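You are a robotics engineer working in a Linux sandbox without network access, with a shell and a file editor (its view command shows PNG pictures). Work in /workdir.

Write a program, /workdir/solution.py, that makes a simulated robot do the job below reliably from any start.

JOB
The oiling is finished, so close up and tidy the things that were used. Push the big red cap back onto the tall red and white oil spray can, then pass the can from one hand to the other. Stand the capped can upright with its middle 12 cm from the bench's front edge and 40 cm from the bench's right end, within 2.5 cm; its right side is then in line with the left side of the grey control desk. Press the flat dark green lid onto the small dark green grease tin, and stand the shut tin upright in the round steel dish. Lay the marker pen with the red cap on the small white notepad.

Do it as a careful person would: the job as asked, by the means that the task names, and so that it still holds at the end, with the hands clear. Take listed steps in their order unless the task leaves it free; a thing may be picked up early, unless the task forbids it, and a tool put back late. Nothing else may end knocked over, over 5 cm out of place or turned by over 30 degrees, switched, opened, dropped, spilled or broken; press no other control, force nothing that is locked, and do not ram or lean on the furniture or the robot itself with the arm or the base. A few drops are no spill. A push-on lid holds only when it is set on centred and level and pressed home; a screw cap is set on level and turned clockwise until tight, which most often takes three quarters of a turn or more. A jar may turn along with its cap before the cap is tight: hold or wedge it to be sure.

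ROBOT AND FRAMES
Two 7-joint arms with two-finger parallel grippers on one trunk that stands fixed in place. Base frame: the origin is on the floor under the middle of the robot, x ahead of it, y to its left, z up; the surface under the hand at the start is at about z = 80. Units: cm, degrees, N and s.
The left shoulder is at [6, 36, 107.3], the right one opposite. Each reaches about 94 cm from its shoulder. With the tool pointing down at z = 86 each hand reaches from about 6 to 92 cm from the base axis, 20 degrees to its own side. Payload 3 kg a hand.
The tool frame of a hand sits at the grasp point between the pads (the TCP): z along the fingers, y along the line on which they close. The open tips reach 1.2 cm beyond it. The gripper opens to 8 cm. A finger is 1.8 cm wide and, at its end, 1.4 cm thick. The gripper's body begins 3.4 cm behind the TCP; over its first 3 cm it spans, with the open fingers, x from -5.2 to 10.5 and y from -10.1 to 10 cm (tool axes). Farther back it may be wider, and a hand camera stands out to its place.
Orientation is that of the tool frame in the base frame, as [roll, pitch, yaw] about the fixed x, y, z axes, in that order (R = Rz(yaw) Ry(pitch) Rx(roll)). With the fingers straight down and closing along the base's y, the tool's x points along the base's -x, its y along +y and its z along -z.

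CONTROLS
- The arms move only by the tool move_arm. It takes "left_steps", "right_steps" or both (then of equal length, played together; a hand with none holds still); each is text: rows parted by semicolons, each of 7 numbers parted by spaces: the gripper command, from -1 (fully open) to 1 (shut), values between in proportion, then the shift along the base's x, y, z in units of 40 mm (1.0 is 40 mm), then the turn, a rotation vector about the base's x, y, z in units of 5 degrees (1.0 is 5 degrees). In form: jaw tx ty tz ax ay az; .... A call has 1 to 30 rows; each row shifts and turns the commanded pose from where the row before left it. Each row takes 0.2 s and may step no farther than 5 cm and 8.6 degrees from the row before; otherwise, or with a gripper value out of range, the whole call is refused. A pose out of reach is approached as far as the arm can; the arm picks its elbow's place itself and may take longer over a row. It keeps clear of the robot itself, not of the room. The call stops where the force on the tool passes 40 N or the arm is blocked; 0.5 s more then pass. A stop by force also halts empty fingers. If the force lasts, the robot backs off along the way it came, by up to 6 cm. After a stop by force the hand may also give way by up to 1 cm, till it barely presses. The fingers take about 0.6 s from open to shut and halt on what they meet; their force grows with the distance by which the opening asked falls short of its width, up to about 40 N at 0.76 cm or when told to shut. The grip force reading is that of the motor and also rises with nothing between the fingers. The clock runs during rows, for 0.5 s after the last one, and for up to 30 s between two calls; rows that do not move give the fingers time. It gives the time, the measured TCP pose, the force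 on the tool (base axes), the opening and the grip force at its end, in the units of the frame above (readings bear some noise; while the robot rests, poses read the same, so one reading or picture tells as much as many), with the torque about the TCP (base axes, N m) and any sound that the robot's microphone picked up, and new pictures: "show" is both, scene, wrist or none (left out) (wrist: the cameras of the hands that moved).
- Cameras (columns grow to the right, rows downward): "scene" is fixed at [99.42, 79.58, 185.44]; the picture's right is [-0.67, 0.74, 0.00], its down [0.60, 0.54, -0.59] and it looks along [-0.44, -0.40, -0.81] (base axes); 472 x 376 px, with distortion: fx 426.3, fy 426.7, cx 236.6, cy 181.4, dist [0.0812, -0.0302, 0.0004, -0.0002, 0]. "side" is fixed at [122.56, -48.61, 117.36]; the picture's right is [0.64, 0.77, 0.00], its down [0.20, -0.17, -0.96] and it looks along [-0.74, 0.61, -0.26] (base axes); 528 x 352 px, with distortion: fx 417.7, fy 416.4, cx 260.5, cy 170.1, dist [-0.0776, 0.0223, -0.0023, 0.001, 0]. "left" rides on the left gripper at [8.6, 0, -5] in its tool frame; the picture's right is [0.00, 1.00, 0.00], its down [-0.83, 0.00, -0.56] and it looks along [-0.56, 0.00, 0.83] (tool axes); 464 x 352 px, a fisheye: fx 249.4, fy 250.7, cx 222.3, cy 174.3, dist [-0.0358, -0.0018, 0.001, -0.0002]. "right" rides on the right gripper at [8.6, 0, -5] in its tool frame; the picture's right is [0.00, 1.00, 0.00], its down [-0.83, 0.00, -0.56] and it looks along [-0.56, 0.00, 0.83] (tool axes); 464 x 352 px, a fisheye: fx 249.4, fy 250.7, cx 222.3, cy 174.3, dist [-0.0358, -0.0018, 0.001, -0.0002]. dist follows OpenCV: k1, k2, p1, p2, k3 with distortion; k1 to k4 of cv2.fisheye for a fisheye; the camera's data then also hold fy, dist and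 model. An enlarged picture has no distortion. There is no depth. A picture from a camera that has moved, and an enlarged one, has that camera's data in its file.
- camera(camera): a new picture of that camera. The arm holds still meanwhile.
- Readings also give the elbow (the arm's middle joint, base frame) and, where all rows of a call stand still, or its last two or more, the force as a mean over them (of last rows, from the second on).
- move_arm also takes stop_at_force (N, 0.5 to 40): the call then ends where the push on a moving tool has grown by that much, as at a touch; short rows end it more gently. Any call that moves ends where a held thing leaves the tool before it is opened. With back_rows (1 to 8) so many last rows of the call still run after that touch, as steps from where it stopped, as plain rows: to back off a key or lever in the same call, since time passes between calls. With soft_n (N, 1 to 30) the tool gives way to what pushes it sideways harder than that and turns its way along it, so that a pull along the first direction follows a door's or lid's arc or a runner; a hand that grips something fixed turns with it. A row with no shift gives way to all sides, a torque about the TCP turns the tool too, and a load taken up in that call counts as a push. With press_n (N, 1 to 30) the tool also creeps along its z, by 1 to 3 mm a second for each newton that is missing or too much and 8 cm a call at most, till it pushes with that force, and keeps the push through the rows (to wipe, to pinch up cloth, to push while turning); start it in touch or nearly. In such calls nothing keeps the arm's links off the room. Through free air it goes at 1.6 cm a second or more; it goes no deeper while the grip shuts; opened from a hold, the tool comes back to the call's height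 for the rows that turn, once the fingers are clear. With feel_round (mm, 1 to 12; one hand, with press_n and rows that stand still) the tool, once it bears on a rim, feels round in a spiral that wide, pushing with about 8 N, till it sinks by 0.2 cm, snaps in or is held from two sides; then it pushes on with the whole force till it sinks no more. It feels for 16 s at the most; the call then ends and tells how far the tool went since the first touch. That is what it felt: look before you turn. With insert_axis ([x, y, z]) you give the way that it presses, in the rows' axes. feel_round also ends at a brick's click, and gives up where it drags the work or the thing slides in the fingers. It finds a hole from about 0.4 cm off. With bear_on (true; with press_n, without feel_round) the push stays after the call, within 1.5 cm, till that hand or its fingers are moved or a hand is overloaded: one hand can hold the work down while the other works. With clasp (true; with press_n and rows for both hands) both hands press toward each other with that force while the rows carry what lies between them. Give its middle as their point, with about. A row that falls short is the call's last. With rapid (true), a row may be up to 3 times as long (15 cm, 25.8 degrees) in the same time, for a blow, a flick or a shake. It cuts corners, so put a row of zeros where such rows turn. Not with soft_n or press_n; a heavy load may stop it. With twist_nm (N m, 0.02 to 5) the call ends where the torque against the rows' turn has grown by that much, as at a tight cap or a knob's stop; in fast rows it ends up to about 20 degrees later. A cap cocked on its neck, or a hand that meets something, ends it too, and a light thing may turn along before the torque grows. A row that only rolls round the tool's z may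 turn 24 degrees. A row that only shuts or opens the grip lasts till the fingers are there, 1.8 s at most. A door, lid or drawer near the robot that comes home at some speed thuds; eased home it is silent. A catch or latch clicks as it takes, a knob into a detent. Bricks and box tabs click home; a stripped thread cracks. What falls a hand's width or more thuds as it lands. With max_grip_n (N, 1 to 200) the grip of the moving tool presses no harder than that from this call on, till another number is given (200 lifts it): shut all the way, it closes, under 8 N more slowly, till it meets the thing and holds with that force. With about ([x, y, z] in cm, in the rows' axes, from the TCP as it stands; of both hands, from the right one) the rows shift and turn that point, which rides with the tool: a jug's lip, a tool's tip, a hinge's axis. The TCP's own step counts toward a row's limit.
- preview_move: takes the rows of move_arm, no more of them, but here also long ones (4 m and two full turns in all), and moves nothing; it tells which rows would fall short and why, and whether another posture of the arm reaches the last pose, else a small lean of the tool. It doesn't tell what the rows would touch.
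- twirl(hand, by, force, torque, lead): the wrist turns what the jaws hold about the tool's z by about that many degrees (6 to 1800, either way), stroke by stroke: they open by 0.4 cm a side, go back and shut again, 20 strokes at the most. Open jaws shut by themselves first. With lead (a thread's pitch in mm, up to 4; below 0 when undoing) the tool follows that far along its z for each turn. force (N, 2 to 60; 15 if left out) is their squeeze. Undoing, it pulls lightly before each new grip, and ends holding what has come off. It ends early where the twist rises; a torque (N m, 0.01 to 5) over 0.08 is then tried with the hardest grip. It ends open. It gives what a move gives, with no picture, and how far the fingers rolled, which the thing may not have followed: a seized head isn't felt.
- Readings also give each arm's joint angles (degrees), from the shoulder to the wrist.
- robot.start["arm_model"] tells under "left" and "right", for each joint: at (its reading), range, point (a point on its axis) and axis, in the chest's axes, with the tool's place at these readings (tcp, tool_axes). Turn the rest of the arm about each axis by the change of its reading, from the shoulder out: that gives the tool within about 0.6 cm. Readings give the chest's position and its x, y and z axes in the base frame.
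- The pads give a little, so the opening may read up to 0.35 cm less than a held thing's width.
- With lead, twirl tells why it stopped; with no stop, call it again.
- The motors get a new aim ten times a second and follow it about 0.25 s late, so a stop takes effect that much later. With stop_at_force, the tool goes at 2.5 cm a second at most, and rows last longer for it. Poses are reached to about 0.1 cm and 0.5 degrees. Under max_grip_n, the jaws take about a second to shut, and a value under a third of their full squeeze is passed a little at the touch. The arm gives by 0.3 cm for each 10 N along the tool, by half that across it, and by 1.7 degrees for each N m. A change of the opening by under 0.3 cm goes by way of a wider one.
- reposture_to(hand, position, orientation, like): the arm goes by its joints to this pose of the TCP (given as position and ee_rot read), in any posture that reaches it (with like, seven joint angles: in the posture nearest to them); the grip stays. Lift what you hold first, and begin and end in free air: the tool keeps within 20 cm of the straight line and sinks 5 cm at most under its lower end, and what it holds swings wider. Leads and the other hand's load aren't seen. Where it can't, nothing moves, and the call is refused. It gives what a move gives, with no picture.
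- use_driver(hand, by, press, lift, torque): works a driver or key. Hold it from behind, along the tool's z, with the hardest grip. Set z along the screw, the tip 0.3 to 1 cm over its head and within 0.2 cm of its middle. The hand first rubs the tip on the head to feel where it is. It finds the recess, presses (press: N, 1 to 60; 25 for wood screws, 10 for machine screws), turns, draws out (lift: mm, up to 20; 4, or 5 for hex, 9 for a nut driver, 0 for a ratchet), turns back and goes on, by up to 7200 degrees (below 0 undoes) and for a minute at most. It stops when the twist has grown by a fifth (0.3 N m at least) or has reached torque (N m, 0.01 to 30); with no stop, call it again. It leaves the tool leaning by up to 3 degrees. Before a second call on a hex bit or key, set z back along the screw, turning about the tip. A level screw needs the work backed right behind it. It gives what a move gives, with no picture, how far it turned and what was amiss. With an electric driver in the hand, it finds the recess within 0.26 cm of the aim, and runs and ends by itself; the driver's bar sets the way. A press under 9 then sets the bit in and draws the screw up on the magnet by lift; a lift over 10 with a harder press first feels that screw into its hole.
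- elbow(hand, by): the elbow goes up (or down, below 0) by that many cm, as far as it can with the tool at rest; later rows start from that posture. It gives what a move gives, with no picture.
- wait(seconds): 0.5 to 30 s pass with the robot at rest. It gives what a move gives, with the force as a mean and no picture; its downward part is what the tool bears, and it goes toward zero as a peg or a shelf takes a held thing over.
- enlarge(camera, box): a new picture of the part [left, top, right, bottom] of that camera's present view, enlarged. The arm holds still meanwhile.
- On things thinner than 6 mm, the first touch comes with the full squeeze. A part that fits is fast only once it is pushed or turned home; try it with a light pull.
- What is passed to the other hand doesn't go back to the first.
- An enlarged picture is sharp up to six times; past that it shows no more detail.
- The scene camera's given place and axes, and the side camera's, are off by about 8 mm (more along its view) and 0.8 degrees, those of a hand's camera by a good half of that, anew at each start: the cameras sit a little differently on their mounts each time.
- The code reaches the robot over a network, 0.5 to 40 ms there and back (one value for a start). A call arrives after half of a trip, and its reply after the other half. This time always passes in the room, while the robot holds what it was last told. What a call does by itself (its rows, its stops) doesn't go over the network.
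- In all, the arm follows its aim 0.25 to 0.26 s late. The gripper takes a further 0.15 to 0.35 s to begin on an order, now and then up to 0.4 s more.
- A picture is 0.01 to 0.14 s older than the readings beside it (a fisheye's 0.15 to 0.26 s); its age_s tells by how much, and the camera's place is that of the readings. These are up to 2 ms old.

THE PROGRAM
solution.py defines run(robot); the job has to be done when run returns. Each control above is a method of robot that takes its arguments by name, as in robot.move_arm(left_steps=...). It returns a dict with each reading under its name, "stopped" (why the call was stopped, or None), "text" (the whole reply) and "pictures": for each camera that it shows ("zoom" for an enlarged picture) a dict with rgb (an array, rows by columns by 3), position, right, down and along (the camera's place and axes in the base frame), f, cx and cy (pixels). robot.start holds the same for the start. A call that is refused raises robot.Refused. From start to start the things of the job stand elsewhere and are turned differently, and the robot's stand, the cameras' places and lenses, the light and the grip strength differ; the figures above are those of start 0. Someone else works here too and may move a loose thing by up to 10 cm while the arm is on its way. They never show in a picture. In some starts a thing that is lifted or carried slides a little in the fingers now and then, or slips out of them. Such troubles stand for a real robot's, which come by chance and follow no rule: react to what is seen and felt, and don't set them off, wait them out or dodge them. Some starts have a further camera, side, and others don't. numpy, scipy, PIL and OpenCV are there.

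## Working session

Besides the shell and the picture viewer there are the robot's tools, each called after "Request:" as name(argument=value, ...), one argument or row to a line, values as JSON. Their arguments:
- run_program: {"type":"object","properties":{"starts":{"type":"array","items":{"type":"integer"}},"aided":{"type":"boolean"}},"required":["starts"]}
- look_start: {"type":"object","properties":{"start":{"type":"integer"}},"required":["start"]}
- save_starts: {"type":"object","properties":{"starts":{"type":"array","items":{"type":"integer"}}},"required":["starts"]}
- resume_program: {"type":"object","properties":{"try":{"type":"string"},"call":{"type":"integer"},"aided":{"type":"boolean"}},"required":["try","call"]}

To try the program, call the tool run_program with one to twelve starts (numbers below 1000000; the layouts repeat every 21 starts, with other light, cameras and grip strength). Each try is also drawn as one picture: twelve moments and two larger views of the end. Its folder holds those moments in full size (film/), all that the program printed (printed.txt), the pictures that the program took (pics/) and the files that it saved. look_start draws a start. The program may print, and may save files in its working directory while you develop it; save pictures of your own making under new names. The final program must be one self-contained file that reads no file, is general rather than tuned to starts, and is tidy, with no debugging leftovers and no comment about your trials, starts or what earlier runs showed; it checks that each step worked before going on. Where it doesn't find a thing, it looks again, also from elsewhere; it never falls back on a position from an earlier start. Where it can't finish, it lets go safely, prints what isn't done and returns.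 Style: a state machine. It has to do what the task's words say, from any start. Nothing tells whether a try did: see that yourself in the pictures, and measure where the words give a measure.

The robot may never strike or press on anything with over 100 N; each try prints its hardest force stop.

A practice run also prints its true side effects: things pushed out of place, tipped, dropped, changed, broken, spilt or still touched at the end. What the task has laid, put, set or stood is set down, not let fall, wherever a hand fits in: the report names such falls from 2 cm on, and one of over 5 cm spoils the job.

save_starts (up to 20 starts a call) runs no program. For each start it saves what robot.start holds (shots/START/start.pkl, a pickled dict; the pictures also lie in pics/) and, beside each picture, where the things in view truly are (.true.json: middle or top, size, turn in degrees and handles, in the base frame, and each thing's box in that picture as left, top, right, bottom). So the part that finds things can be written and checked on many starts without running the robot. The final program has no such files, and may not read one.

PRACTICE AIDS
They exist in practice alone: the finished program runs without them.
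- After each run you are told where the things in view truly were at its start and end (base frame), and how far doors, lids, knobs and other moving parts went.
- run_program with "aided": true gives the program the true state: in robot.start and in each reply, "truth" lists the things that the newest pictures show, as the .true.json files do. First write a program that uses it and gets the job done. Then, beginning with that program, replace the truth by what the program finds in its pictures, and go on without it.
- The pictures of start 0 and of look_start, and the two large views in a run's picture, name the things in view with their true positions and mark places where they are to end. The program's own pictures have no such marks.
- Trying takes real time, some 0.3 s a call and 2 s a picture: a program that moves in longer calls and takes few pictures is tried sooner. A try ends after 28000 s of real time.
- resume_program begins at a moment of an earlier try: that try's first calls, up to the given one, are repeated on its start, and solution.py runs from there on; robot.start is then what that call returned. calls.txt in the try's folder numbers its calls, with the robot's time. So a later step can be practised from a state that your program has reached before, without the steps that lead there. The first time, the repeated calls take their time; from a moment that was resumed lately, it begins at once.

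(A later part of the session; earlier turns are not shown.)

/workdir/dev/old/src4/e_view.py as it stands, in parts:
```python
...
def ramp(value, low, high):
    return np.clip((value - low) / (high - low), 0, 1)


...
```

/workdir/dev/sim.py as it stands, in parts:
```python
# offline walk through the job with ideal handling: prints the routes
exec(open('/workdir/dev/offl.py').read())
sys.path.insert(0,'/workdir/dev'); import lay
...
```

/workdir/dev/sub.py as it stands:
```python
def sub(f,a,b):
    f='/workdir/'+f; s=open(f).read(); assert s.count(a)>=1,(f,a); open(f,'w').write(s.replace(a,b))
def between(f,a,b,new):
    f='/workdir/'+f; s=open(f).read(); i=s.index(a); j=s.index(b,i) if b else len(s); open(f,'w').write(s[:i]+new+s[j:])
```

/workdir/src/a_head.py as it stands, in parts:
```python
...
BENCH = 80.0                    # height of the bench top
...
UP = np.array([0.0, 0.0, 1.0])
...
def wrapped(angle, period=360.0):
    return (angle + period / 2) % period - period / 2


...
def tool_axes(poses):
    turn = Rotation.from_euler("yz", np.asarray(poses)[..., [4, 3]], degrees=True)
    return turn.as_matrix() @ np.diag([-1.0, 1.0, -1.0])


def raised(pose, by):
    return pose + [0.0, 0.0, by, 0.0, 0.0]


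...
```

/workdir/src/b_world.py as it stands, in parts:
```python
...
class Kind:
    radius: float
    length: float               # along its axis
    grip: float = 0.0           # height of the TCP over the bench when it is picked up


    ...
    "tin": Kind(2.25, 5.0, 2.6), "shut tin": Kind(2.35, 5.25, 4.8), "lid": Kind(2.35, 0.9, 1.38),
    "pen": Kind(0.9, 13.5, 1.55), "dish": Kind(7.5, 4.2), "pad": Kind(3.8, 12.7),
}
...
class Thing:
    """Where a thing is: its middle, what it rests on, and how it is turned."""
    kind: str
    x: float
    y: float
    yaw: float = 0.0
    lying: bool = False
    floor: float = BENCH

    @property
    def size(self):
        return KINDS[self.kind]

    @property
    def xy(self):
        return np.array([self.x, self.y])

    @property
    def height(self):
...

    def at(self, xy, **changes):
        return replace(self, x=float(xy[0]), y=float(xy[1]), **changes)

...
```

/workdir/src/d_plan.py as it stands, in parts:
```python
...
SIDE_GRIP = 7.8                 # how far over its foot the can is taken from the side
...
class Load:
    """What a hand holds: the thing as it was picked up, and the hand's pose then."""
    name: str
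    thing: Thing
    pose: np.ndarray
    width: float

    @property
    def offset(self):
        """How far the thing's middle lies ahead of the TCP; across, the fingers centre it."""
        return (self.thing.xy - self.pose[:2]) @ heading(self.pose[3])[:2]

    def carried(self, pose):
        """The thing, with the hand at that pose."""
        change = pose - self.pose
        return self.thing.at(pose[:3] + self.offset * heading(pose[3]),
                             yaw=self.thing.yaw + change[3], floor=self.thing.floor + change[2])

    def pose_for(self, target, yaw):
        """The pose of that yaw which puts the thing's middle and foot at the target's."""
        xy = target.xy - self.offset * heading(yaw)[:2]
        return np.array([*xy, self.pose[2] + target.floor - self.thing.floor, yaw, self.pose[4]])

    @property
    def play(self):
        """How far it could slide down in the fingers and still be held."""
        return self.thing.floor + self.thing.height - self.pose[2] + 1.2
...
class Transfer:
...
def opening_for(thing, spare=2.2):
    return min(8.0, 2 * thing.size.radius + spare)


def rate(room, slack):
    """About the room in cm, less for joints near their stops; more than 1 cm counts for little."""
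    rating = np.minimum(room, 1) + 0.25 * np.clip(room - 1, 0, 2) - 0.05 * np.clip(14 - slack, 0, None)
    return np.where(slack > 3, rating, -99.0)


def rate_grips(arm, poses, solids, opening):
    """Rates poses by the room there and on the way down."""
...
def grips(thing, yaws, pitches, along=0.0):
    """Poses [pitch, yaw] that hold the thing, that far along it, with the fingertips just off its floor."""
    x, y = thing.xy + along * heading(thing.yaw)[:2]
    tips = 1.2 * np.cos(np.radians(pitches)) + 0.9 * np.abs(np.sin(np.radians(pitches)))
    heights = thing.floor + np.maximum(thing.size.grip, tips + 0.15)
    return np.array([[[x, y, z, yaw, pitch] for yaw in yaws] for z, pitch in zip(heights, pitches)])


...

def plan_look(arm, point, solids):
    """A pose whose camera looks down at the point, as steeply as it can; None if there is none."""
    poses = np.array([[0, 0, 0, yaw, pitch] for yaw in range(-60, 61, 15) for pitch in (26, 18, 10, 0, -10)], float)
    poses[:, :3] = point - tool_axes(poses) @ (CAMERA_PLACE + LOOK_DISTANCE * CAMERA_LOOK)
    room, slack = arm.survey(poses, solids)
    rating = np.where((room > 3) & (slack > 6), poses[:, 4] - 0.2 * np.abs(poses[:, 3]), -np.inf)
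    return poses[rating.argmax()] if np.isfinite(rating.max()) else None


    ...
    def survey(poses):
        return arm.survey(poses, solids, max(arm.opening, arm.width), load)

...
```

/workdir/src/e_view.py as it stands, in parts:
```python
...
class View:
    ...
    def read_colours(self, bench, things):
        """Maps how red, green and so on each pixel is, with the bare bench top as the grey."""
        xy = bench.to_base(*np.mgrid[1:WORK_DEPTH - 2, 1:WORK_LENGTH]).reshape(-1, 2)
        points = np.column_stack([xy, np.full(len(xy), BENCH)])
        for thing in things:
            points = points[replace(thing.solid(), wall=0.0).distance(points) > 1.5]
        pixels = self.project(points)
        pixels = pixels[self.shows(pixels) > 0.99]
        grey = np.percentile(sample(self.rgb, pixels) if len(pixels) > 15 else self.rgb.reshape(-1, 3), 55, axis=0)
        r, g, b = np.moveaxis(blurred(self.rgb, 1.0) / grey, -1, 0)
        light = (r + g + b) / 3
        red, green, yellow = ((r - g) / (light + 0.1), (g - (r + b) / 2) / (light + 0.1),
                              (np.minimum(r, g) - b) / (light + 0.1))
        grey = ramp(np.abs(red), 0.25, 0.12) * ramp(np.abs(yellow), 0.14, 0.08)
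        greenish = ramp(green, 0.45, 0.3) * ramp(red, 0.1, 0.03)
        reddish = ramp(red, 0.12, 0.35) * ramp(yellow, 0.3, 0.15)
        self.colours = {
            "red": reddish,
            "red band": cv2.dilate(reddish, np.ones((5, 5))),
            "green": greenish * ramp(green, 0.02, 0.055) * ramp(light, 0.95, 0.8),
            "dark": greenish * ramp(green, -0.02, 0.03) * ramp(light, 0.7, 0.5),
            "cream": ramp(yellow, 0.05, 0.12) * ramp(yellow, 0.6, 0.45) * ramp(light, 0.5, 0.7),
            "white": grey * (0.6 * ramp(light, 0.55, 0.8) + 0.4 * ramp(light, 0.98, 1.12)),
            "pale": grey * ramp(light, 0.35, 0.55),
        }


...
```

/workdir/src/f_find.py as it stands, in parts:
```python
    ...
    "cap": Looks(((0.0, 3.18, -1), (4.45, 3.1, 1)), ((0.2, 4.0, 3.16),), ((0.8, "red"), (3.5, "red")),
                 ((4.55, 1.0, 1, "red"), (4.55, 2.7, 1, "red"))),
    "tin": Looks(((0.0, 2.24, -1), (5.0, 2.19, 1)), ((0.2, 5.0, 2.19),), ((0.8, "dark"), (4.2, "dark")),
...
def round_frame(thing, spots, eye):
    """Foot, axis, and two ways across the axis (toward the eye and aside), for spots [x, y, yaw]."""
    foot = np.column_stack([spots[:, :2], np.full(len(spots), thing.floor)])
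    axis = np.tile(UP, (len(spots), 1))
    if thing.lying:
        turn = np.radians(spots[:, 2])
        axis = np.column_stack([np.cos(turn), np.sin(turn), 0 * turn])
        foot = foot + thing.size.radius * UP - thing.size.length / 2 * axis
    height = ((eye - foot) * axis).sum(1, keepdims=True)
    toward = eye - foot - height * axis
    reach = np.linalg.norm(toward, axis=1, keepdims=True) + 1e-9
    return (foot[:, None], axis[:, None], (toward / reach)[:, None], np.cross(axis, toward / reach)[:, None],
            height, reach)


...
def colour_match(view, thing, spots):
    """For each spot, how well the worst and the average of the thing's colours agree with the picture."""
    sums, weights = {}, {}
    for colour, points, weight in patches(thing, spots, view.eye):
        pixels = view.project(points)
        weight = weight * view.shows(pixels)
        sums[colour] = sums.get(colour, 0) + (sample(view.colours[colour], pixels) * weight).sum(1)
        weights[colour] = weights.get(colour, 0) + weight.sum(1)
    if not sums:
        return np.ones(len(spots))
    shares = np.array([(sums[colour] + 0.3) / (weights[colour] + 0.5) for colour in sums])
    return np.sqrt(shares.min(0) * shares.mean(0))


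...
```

```bash
cd /workdir && cp -r src dev/old/src5 && cat > /tmp/e4.py <<'EOF'
import sys; sys.path.insert(0,'/workdir/dev')
from sub import *
# ---- world
sub('src/b_world.py','''    grip: float = 0.0           # height of the TCP over the bench when it is picked up''','''    grip: float = 0.0           # how far over its foot it is picked up when it stands upright''')
sub('src/b_world.py','''"pen": Kind(0.9, 13.5, 1.55)''','''"pen": Kind(0.9, 13.5)''')
sub('src/b_world.py','''    """Where a thing is: its middle, what it rests on, and how it is turned."""''','''    """Where a thing is: its middle, what it rests on, and how it is turned.  Lying, its top points along yaw."""''')
sub('src/b_world.py','''    floor: float = BENCH

    @property
    def size''','''    upturned: bool = False
    floor: float = BENCH

    @property
    def size''')
sub('src/b_world.py','''    def at(self, xy, **changes):''','''    @property
    def grip(self):
        """How far over its floor the TCP holds it."""
        if self.lying:
            return self.size.radius + 0.65
        return self.size.length - 1.2 if self.upturned else self.size.grip

    @property
    def toppled(self):
        return self.upturned or (self.lying and self.kind not in ("pen", "pad"))

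    def at(self, xy, **changes):''')
# ---- planning
sub('src/d_plan.py','np.maximum(thing.size.grip, tips + 0.15)','np.maximum(thing.grip, tips + 0.15)')
sub('src/d_plan.py','''def plan_look(''','''def turn_grip(thing):
    """How far from its foot a lying thing is held to stand it up."""
    return min(thing.size.length - 1.0, SIDE_GRIP)


def plan_turn(arms, thing, spots, solids):
    """The best hand and grip to take a toppled thing and turn it: from upturned to lying, or on to upright."""
    yaws = wrapped(thing.yaw) + np.array([-180.0, 180.0]) if thing.lying else None
    along = turn_grip(thing) - thing.size.length / 2 if thing.lying else 0.0
    transfers = []
    for arm in arms:
        for picks in grips(thing, yaws if thing.lying else arm.yaws, np.array([0.0, -12, -24]), along):
            pick_up = rate_grips(arm, picks, solids, opening_for(thing))
            put_down, _ = plan_turned_place(arm, thing, picks[0, 4], spots, solids)
            transfers.append(Transfer(min(pick_up.max(), put_down), arm, picks[pick_up.argmax()], opening_for(thing)))
    return max(transfers, key=lambda transfer: transfer.rating)


def plan_turned_place(arm, thing, pitch, spots, solids):
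    """The rating, and the poses before and after the turn, for the best spot to set down a thing taken at that pitch.

    A squat thing needs less than a quarter turn: let go, it settles by itself.
    """
    turn = 90 if thing.size.length > 4 * thing.size.radius else 65 if thing.lying else 80
    height = BENCH + (turn_grip(thing) if thing.lying else thing.size.radius)
    after = np.array([[*spot.xy, height, arm.outward * yaw, pitch + turn] for spot in spots for yaw in (70, 90, 110)])
    before = raised(after, 6.0) * [1, 1, 1, 0, 0] + [0, 0, 0, arm.outward * 40, pitch]
    back = np.pad(-7 * tool_axes(after)[:, :, 2], ((0, 0), (0, 2)))
    room, slack = arm.survey(np.stack([before, (before + raised(after, 6.0)) / 2, after, after + back]), solids)
    rating = rate(room.min(0), slack.min(0)) - 0.01 * np.linalg.norm(after[:, :2] - thing.xy, axis=1)
    return rating.max(), (before[rating.argmax()], after[rating.argmax()])


def plan_look(''')
# ---- seeing
sub('src/e_view.py','''            "red band":''','''            "bright red": reddish * ramp(r, 0.6, 0.8),
            "deep red": reddish * ramp(r, 0.85, 0.65),
            "red band":''')
sub('src/f_find.py','''((4.55, 1.0, 1, "red"), (4.55, 2.7, 1, "red"))),''','''((4.55, 1.0, 1, "red"), (4.55, 2.6, 1, "bright red"), (0.0, 2.6, -1, "deep red"))),''')
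sub('src/f_find.py','''    if thing.lying:
        turn = np.radians(spots[:, 2])''','''    if thing.upturned:
        foot, axis = foot + thing.size.length * UP, -axis
    if thing.lying:
        turn = np.radians(spots[:, 2])''')
sub('src/f_find.py','''    shares = np.array([(sums[colour] + 0.3) / (weights[colour] + 0.5) for colour in sums])
''','''    shares = np.array([(sums[colour] + 0.3) / (weights[colour] + 0.5) for colour in sums if weights[colour].any()])
''')
EOF
python3 /tmp/e4.py; grep -n "Thing(" src/*.py | cut -c1-150; grep -n "size.grip" src/*.py
```

```text
src/g_place.py:122:        form = known or Thing(name, 0.0, 0.0, lying=name in ("pen", "pad"))
src/h_job.py:33:            return Thing("capped can", *self.bench.to_base(*CAN_PLACE))
src/h_job.py:224:            lid = Thing("lid", thing.x, thing.y, floor=thing.floor + SEAT_OF["lid"])
src/b_world.py:78:        return self.size.length - 1.2 if self.upturned else self.size.grip
src/g_place.py:155:            arm, over = transfer.arm, max(planned.height - planned.size.grip, 0.0) + 2.2
```

```bash
cd /workdir && wc -l src/*.py && cat build.sh && cat src/a_head.py src/b_world.py src/c_arm.py
```

```text
   58 src/a_head.py
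  140 src/b_world.py
  221 src/c_arm.py
  243 src/d_plan.py
  139 src/e_view.py
  222 src/f_find.py
  220 src/g_place.py
  310 src/h_job.py
 1553 total
#!/bin/bash
cd /workdir; cat src/*.py $1 > solution.py; python3 -c "import ast;ast.parse(open('solution.py').read())"
"""Caps the oil can, passes it on and stands it; shuts the grease tin and
stands it in the dish; lays the marker pen on the notepad.

Lengths are in cm, angles in degrees, forces in N.  A pose of a hand is
[x, y, z, yaw, pitch]: at yaw 0 and pitch 0 the fingers point down and close
along the base's y; pitch turns the hand about the closing line, which thus
always stays level.
"""
import math
from dataclasses import dataclass, replace

import cv2
import numpy as np
from scipy.spatial.transform import Rotation

BENCH = 80.0                    # height of the bench top
CAN_PLACE = (12.0, 40.0)        # from the bench's front edge and right end
WORK_DEPTH = 28.0               # the equipment begins this far from the front edge
WORK_LENGTH = 105.0
UP = np.array([0.0, 0.0, 1.0])
CAMERA_PLACE = np.array([8.6, 0.0, -5.03])      # in the tool frame
CAMERA_LOOK = np.array([-0.562, 0.0, 0.827])


class Setback(Exception):
    """A step did not work; the job goes on from a new look at the bench."""


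def heading(yaw):
    """The level unit vector of that yaw."""
    return np.array([math.cos(math.radians(yaw)), math.sin(math.radians(yaw)), 0.0])


def wrapped(angle, period=360.0):
    return (angle + period / 2) % period - period / 2


def unit(v):
    return v / (np.linalg.norm(v, axis=-1, keepdims=True) + 1e-12)


def ramp(value, low, high):
    return np.clip((value - low) / (high - low), 0, 1)


def tool_axes(poses):
    turn = Rotation.from_euler("yz", np.asarray(poses)[..., [4, 3]], degrees=True)
    return turn.as_matrix() @ np.diag([-1.0, 1.0, -1.0])


def raised(pose, by):
    return pose + [0.0, 0.0, by, 0.0, 0.0]


def at_height(pose, z):
    return raised(pose, z - pose[2])


# --------------------------------------------------------------- the things

@dataclass(frozen=True)
class Solid:
    """An upright prism whose plan is a rectangle with a rounded border; with a wall, it is hollow."""
    x: float
    y: float
    yaw: float
    half_length: float
    half_width: float
    border: float
    top: float
    wall: float = 0.0

    def distance(self, points):
        c, s, _ = heading(self.yaw)
        dx, dy = points[..., 0] - self.x, points[..., 1] - self.y
        u = np.abs(c * dx + s * dy) - self.half_length
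        v = np.abs(c * dy - s * dx) - self.half_width
        aside = outside(u, v) - self.border
        if self.wall:
            aside = np.maximum(aside, -aside - self.wall)
        return outside(aside, points[..., 2] - self.top)


def outside(a, b):
    """Signed distance from the quadrant a < 0, b < 0."""
    return np.hypot(np.maximum(a, 0), np.maximum(b, 0)) + np.minimum(np.maximum(a, b), 0)


@dataclass(frozen=True)
class Kind:
    radius: float
    length: float               # along its axis
    grip: float = 0.0           # how far over its foot it is picked up when it stands upright


KINDS = {
    "can": Kind(3.3, 16.2), "capped can": Kind(3.3, 17.6, 15.2), "cap": Kind(3.3, 4.55, 2.1),
    "tin": Kind(2.25, 5.0, 2.6), "shut tin": Kind(2.35, 5.25, 4.8), "lid": Kind(2.35, 0.9, 1.38),
    "pen": Kind(0.9, 13.5), "dish": Kind(7.5, 4.2), "pad": Kind(3.8, 12.7),
}
PAD_THICKNESS = 0.8
DISH_FLOOR = 1.4
DISH_WALL = 2.0


@dataclass(frozen=True)
class Thing:
    """Where a thing is: its middle, what it rests on, and how it is turned.  Lying, its top points along yaw."""
    kind: str
    x: float
    y: float
    yaw: float = 0.0
    lying: bool = False
    upturned: bool = False
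    floor: float = BENCH

    @property
    def size(self):
        return KINDS[self.kind]

    @property
    def xy(self):
        return np.array([self.x, self.y])

    @property
    def height(self):
        if self.kind == "pad":
            return PAD_THICKNESS
        return 2 * self.size.radius if self.lying else self.size.length

    @property
    def grip(self):
        """How far over its floor the TCP holds it."""
        if self.lying:
            return self.size.radius + 0.65
        return self.size.length - 1.2 if self.upturned else self.size.grip

    @property
    def toppled(self):
        return self.upturned or (self.lying and self.kind not in ("pen", "pad"))

    def at(self, xy, **changes):
        return replace(self, x=float(xy[0]), y=float(xy[1]), **changes)

    def gap(self, xy):
        return float(np.linalg.norm(self.xy - np.asarray(xy)[:2]))

    def turn_from(self, other):
        """By how much it lies turned against the other, whichever way round."""
        return wrapped(self.yaw - other.yaw, 180) if self.lying else 0.0

    def solid(self):
        top, radius = self.floor + self.height, self.size.radius
        if self.lying:
            return Solid(self.x, self.y, self.yaw, self.size.length / 2, radius, 0.0, top)
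        return Solid(self.x, self.y, 0.0, 0.0, 0.0, radius, top, DISH_WALL * (self.kind == "dish"))

    def footprint(self, margin=0.0):
        """Points round its foot."""
        solid = self.solid()
        along, across = heading(solid.yaw), heading(solid.yaw + 90)
        turn = np.linspace(0, 2 * np.pi, 24, endpoint=False)[:, None]
        c, s = np.cos(turn), np.sin(turn)
        u = np.clip(1.42 * c, -1, 1) * solid.half_length + c * (solid.border + margin)
        v = np.clip(1.42 * s, -1, 1) * solid.half_width + s * (solid.border + margin)
        return np.array([self.x, self.y, self.floor]) + u * along + v * across

    def hull(self, margin):
        foot = self.footprint(margin)
        return np.vstack([foot - margin * UP, foot + (self.height + margin) * UP])


@dataclass(frozen=True)
class Bench:
    """The front right corner of the bench, and the way that leads inward from its front edge."""
    x: float
    y: float
    yaw: float

    def to_base(self, depth, length):
        return (np.array([self.x, self.y]) + np.multiply.outer(depth, heading(self.yaw)[:2])
                + np.multiply.outer(length, heading(self.yaw + 90)[:2]))

    def to_bench(self, xy):
        offset = np.asarray(xy)[..., :2] - [self.x, self.y]
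        return offset @ heading(self.yaw)[:2], offset @ heading(self.yaw + 90)[:2]

    def block(self, depths, lengths, height):
        x, y = self.to_base(np.mean(depths), np.mean(lengths))
        return Solid(x, y, self.yaw, np.ptp(depths) / 2, np.ptp(lengths) / 2, 0.0, BENCH + height)

    def equipment(self):
        """Bounds of the trays, terminals, cables and machines behind the work area."""
        return [self.block((29.5, 80), (-5, 45), 3.3), self.block((31, 80), (45, 160), 5.2),
                self.block((33, 80), (66, 86), 8.5), self.block((37, 80), (34, 160), 8.0),
                self.block((42, 80), (-5, 160), 34.0)]


# ----------------------------------------------------------------- the arms

def box_points(xs, ys, zs, step=2.2):
    """Points on the faces of a box, as balls [x, y, z, radius] of no size."""
    ticks = [np.linspace(a, b, math.ceil((b - a) / step) + 1) for a, b in (xs, ys, zs)]
    grid = np.stack(np.meshgrid(*ticks), -1).reshape(-1, 3)
    on_face = ((grid == grid.min(0)) | (grid == grid.max(0))).any(1)
    return np.pad(grid[on_face], ((0, 0), (0, 1)))


HAND_BALLS = np.vstack([
    box_points((-3.2, 3.2), (-10.1, 10.1), (-9.0, -3.4), 2.9),
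    box_points((-5.2, -4.2), (-4.0, 4.0), (-9.0, -3.6), 2.9),
    box_points((5.0, 10.5), (-2.5, 2.5), (-8.0, -3.6), 2.9),
    [[0, 0, -back, 5.0] for back in (12, 16, 20, 23)],
    [[-4.6, side, -13, 2.6] for side in (-4.6, 4.6)],
])


def finger_balls(opening):
    return np.array([[0, side * (opening / 2 + out), z, radius] for side in (-1, 1)
                     for out, z, radius in ((0.7, 0.5, 0.8), (1.0, -1.0, 1.0), (1.5, -2.6, 1.2))])


class Linkage:
    """The kinematics of an arm, for many postures at once."""

    def __init__(self, start, side):
        model, chest = start["arm_model"][side], np.array(start["chest position"])
        frame = np.array(start["chest axes"])
        self.angles = np.radians(model["at"])
        self.limits = np.radians(model["range"])
        self.points = np.array(model["point"]) @ frame + chest
        self.axes = unit(np.array(model["axis"]) @ frame)
        self.tcp = np.array(model["tcp"]) @ frame + chest
        self.tool = (np.array(model["tool_axes"]) @ frame).T

    def forward(self, joints):
        turn, shift = np.tile(np.eye(3), (len(joints), 1, 1)), np.zeros((len(joints), 3))
        points, axes = [], []
        for point, axis, angle in zip(self.points, self.axes, (joints - self.angles).T):
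            points.append(turn @ point + shift)
            axes.append(turn @ axis)
            turn = turn @ Rotation.from_rotvec(angle[:, None] * axis).as_matrix()
            shift = points[-1] - turn @ point
        return turn @ self.tcp + shift, turn @ self.tool, np.stack(points, 1), np.stack(axes, 1)

    def follow(self, joints, poses, rounds):
        """Joint angles that come nearer to the poses, and by how many cm they still miss."""
        wanted = tool_axes(poses)
        for left in range(rounds, -1, -1):
            tcp, tool, points, axes = self.forward(joints)
            twist = Rotation.from_matrix(wanted @ tool.transpose(0, 2, 1)).as_rotvec()
            error = np.hstack([(poses[:, :3] - tcp) / 30, twist])
            if not left:
                return joints, 30 * np.linalg.norm(error, axis=1)
            effect = np.concatenate([np.cross(axes, tcp[:, None] - points) / 30, axes], 2)
            damped = effect.transpose(0, 2, 1) @ effect + 1e-3 * np.eye(6)
            step = (effect @ np.linalg.solve(damped, error[..., None]))[..., 0]
            step /= np.maximum(1, np.abs(step).max(1, keepdims=True) / 0.6)
            joints = np.clip(joints + step, *self.limits.T)

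    def slack(self, joints):
        """Degrees left to the nearest joint stop, or to a stretched elbow."""
        to_stop = np.minimum(joints - self.limits[:, 0], self.limits[:, 1] - joints).min(1)
        return np.minimum(np.degrees(to_stop), np.degrees(joints[:, 3]) - 36)

    def forearm_balls(self, joints):
        _, _, points, axes = self.forward(joints)
        elbow, wrist, hinge = points[:, 3], points[:, 5], axes[:, 5]
        back = unit(elbow - wrist)
        centres = [wrist, wrist + 7 * hinge, wrist - 2.5 * hinge, wrist + 7 * hinge + 8 * back,
                   wrist + 4 * hinge + 16 * back, wrist + 24 * back]
        return np.stack(centres, 1), np.array([5.8, 5.8, 5.3, 4.5, 5.0, 6.0])


class Arm:
    """One arm: where it is, what it would clear, and how it moves."""

    def __init__(self, robot, side):
        self.robot, self.side = robot, side
        self.outward = 1.0 if side == "left" else -1.0
        self.linkage = Linkage(robot.start, side)
        self.yaws = -self.outward * np.arange(-90.0, 226.0, 15.0)
        self.home = np.array([42.0, self.outward * 46, BENCH + 30, 0.0, 0.0])
        self.camera_shift = np.zeros(3)
        self.opening = 8.0
        self.load = None
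        self.snapped = False
        self.missed_aims = []
        self.pose = np.zeros(5)
        self.read(robot.start)
        self.aim = self.position, self.axes

    def read(self, reply):
        self.position = np.array(reply[self.side + "_position"], float)
        self.axes = Rotation.from_euler("xyz", reply[self.side + "_ee_rot"], degrees=True).as_matrix()
        self.joints = np.radians(reply[self.side + "_joint angles"])
        self.width = reply[self.side + "_gripper_width"]
        self.force = np.array(reply.get(self.side + "_mean force", reply[self.side + "_wrist_force"]))
        self.snapped |= "snap" in str(reply.get("heard"))
        yaw = math.degrees(math.atan2(-self.axes[0, 1], self.axes[1, 1]))
        pitch = math.degrees(math.atan2(self.axes[2, 0], -self.axes[2, 2]))
        self.pose = np.r_[self.position, self.pose[3] + wrapped(yaw - self.pose[3]), pitch]
        return reply

    def survey(self, poses, solids, opening=8.0, load=None):
        """For poses of any shape: the room round the arm, and its joints' slack.  A load needs half the room."""
        flat = poses.reshape(-1, 5)
        joints = np.tile(self.joints, (len(flat), 1))
        for part in (0.2, 0.4, 0.6, 0.8):
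            joints, _ = self.linkage.follow(joints, self.pose + part * (flat - self.pose), 1)
        joints, miss = self.linkage.follow(joints, flat, 5)
        slack = np.where(miss < 0.3, self.linkage.slack(joints), -20 - miss)

        def in_base(points):
            return flat[:, None, :3] + points @ tool_axes(flat).transpose(0, 2, 1)

        balls = np.vstack([HAND_BALLS, finger_balls(opening)])
        forearm, forearm_radii = self.linkage.forearm_balls(joints)
        centres, radii = np.hstack([forearm, in_base(balls[:, :3])]), np.r_[forearm_radii, balls[:, 3]]
        body = len(forearm_radii) + len(HAND_BALLS)
        rooms = [(centres[:, :body, 2] - radii[:body]).min(1) - BENCH]
        rooms += [(solid.distance(centres) - radii).min(1) for solid in solids]
        if load:
            foot = in_base(load.foot())
            rooms += [2 * solid.distance(foot).min(1) for solid in solids]
        return np.min(rooms, 0).reshape(poses.shape[:-1]), slack.reshape(poses.shape[:-1])

    def play(self, steps, **options):
        """Plays rows [shift in cm, turn in degrees] from the last aim; returns the last reply."""
        jaw = 1 - self.opening / 4
        rows = [" ".join(f"{v:.5f}" for v in (jaw, *step[:3] / 4, *step[3:] / 5)) for step in steps]
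        for first in range(0, len(rows), 30):
            text = "; ".join(rows[first:first + 30])
            reply = self.read(self.robot.move_arm(**{self.side + "_steps": text}, **options))
            if reply["stopped"]:
                break
        position, axes = self.aim
        for step in steps:
            position, axes = position + step[:3], Rotation.from_rotvec(step[3:], degrees=True).as_matrix() @ axes
        self.aim = (self.position, self.axes) if reply["stopped"] or "press_n" in options else (position, axes)
        if self.load and self.width < self.load.width - 1.0:
            lost, self.load = self.load, None
            raise Setback(f"the {lost.name} slipped out of the {self.side} hand")
        return reply

    def rest(self, rows, **options):
        return self.play(np.zeros((rows, 6)), **options)

    def halt(self):
        self.rest(1)
        self.aim = self.position, self.axes

    def steps(self, poses, pace):
        """Rows that lead straight from pose to pose, with a halt at each corner."""
        steps, before, axes = [], np.r_[self.aim[0], self.pose[3:]], self.aim[1]
        for pose in poses:
            change = pose - before
            if steps and np.abs(change).max() < 0.05:
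                continue
            count = math.ceil(max(np.linalg.norm(change[:3]) / pace, np.linalg.norm(change[3:]) / 7.0, 1))
            for after in tool_axes(np.linspace(before, pose, count + 1)[1:]):
                steps.append(np.r_[change[:3] / count, Rotation.from_matrix(after @ axes.T).as_rotvec(degrees=True)])
                axes = after
            steps.append(np.zeros(6))
            before = pose
        return np.array(steps[:-1])

    def error(self, pose):
        turn = Rotation.from_matrix(tool_axes(pose) @ self.axes.T).as_rotvec(degrees=True)
        return np.r_[pose[:3] - self.position, turn]

    def move(self, *poses, pace=4.0):
        """Goes through the poses in free air."""
        for _ in range(3):
            steps = self.steps(poses, min(pace, 2.0) if self.load else pace)
            self.pose = np.r_[self.pose[:3], poses[-1][3], self.pose[4]]
            stopped = self.play(steps)["stopped"]
            error, poses = self.error(poses[-1]), poses[-1:]
            if stopped or (np.linalg.norm(error[:3]) < 0.4 and np.linalg.norm(error[3:]) < 1.5):
                break
            self.aim = self.position, self.axes
        if stopped or np.linalg.norm(error[:3]) > 3:
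            self.missed_aims.append(poses[-1])
            raise Setback(f"the {self.side} arm fell short of its aim: {stopped or 'out of reach'}")

    def settle(self, pose, within):
        """Takes out the little by which the arm stays off its aim."""
        for _ in range(4):
            error = self.error(pose)
            if np.linalg.norm(error[:3]) < within and np.linalg.norm(error[3:]) < 0.7:
                break
            self.play([0.7 * error])

    def feel(self, shift, force, pace=0.5):
        """Shifts slowly; tells whether it met something on the way."""
        count = max(1, math.ceil(np.linalg.norm(shift) / pace))
        return bool(self.play(np.tile(np.r_[shift / count, 0, 0, 0], (count, 1)), stop_at_force=force)["stopped"])

    def descend(self, pose):
        """Goes down to the pose, on guard against anything that has been put in the way."""
        self.move(at_height(pose, self.position[2]))
        if self.feel((pose[2] - self.position[2]) * UP, 5.0):
            raise Setback(f"the {self.side} hand met something on its way down")

    def creep(self, pose, pace, force):
        """Sinks to the pose in short steps, steering onto the plumb line through it, till it meets that force."""
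        self.rest(2)
        idle = self.force[2]
        for _ in range(math.ceil((self.position[2] - pose[2]) / pace) + 3):
            error = self.error(pose)
            if self.force[2] > idle + force or error[2] > -0.1:
                break
            self.play([np.r_[0.8 * error[:2], -pace, 0, 0, 0]])

    def set_opening(self, opening):
        self.opening = opening
        self.rest(1)
```

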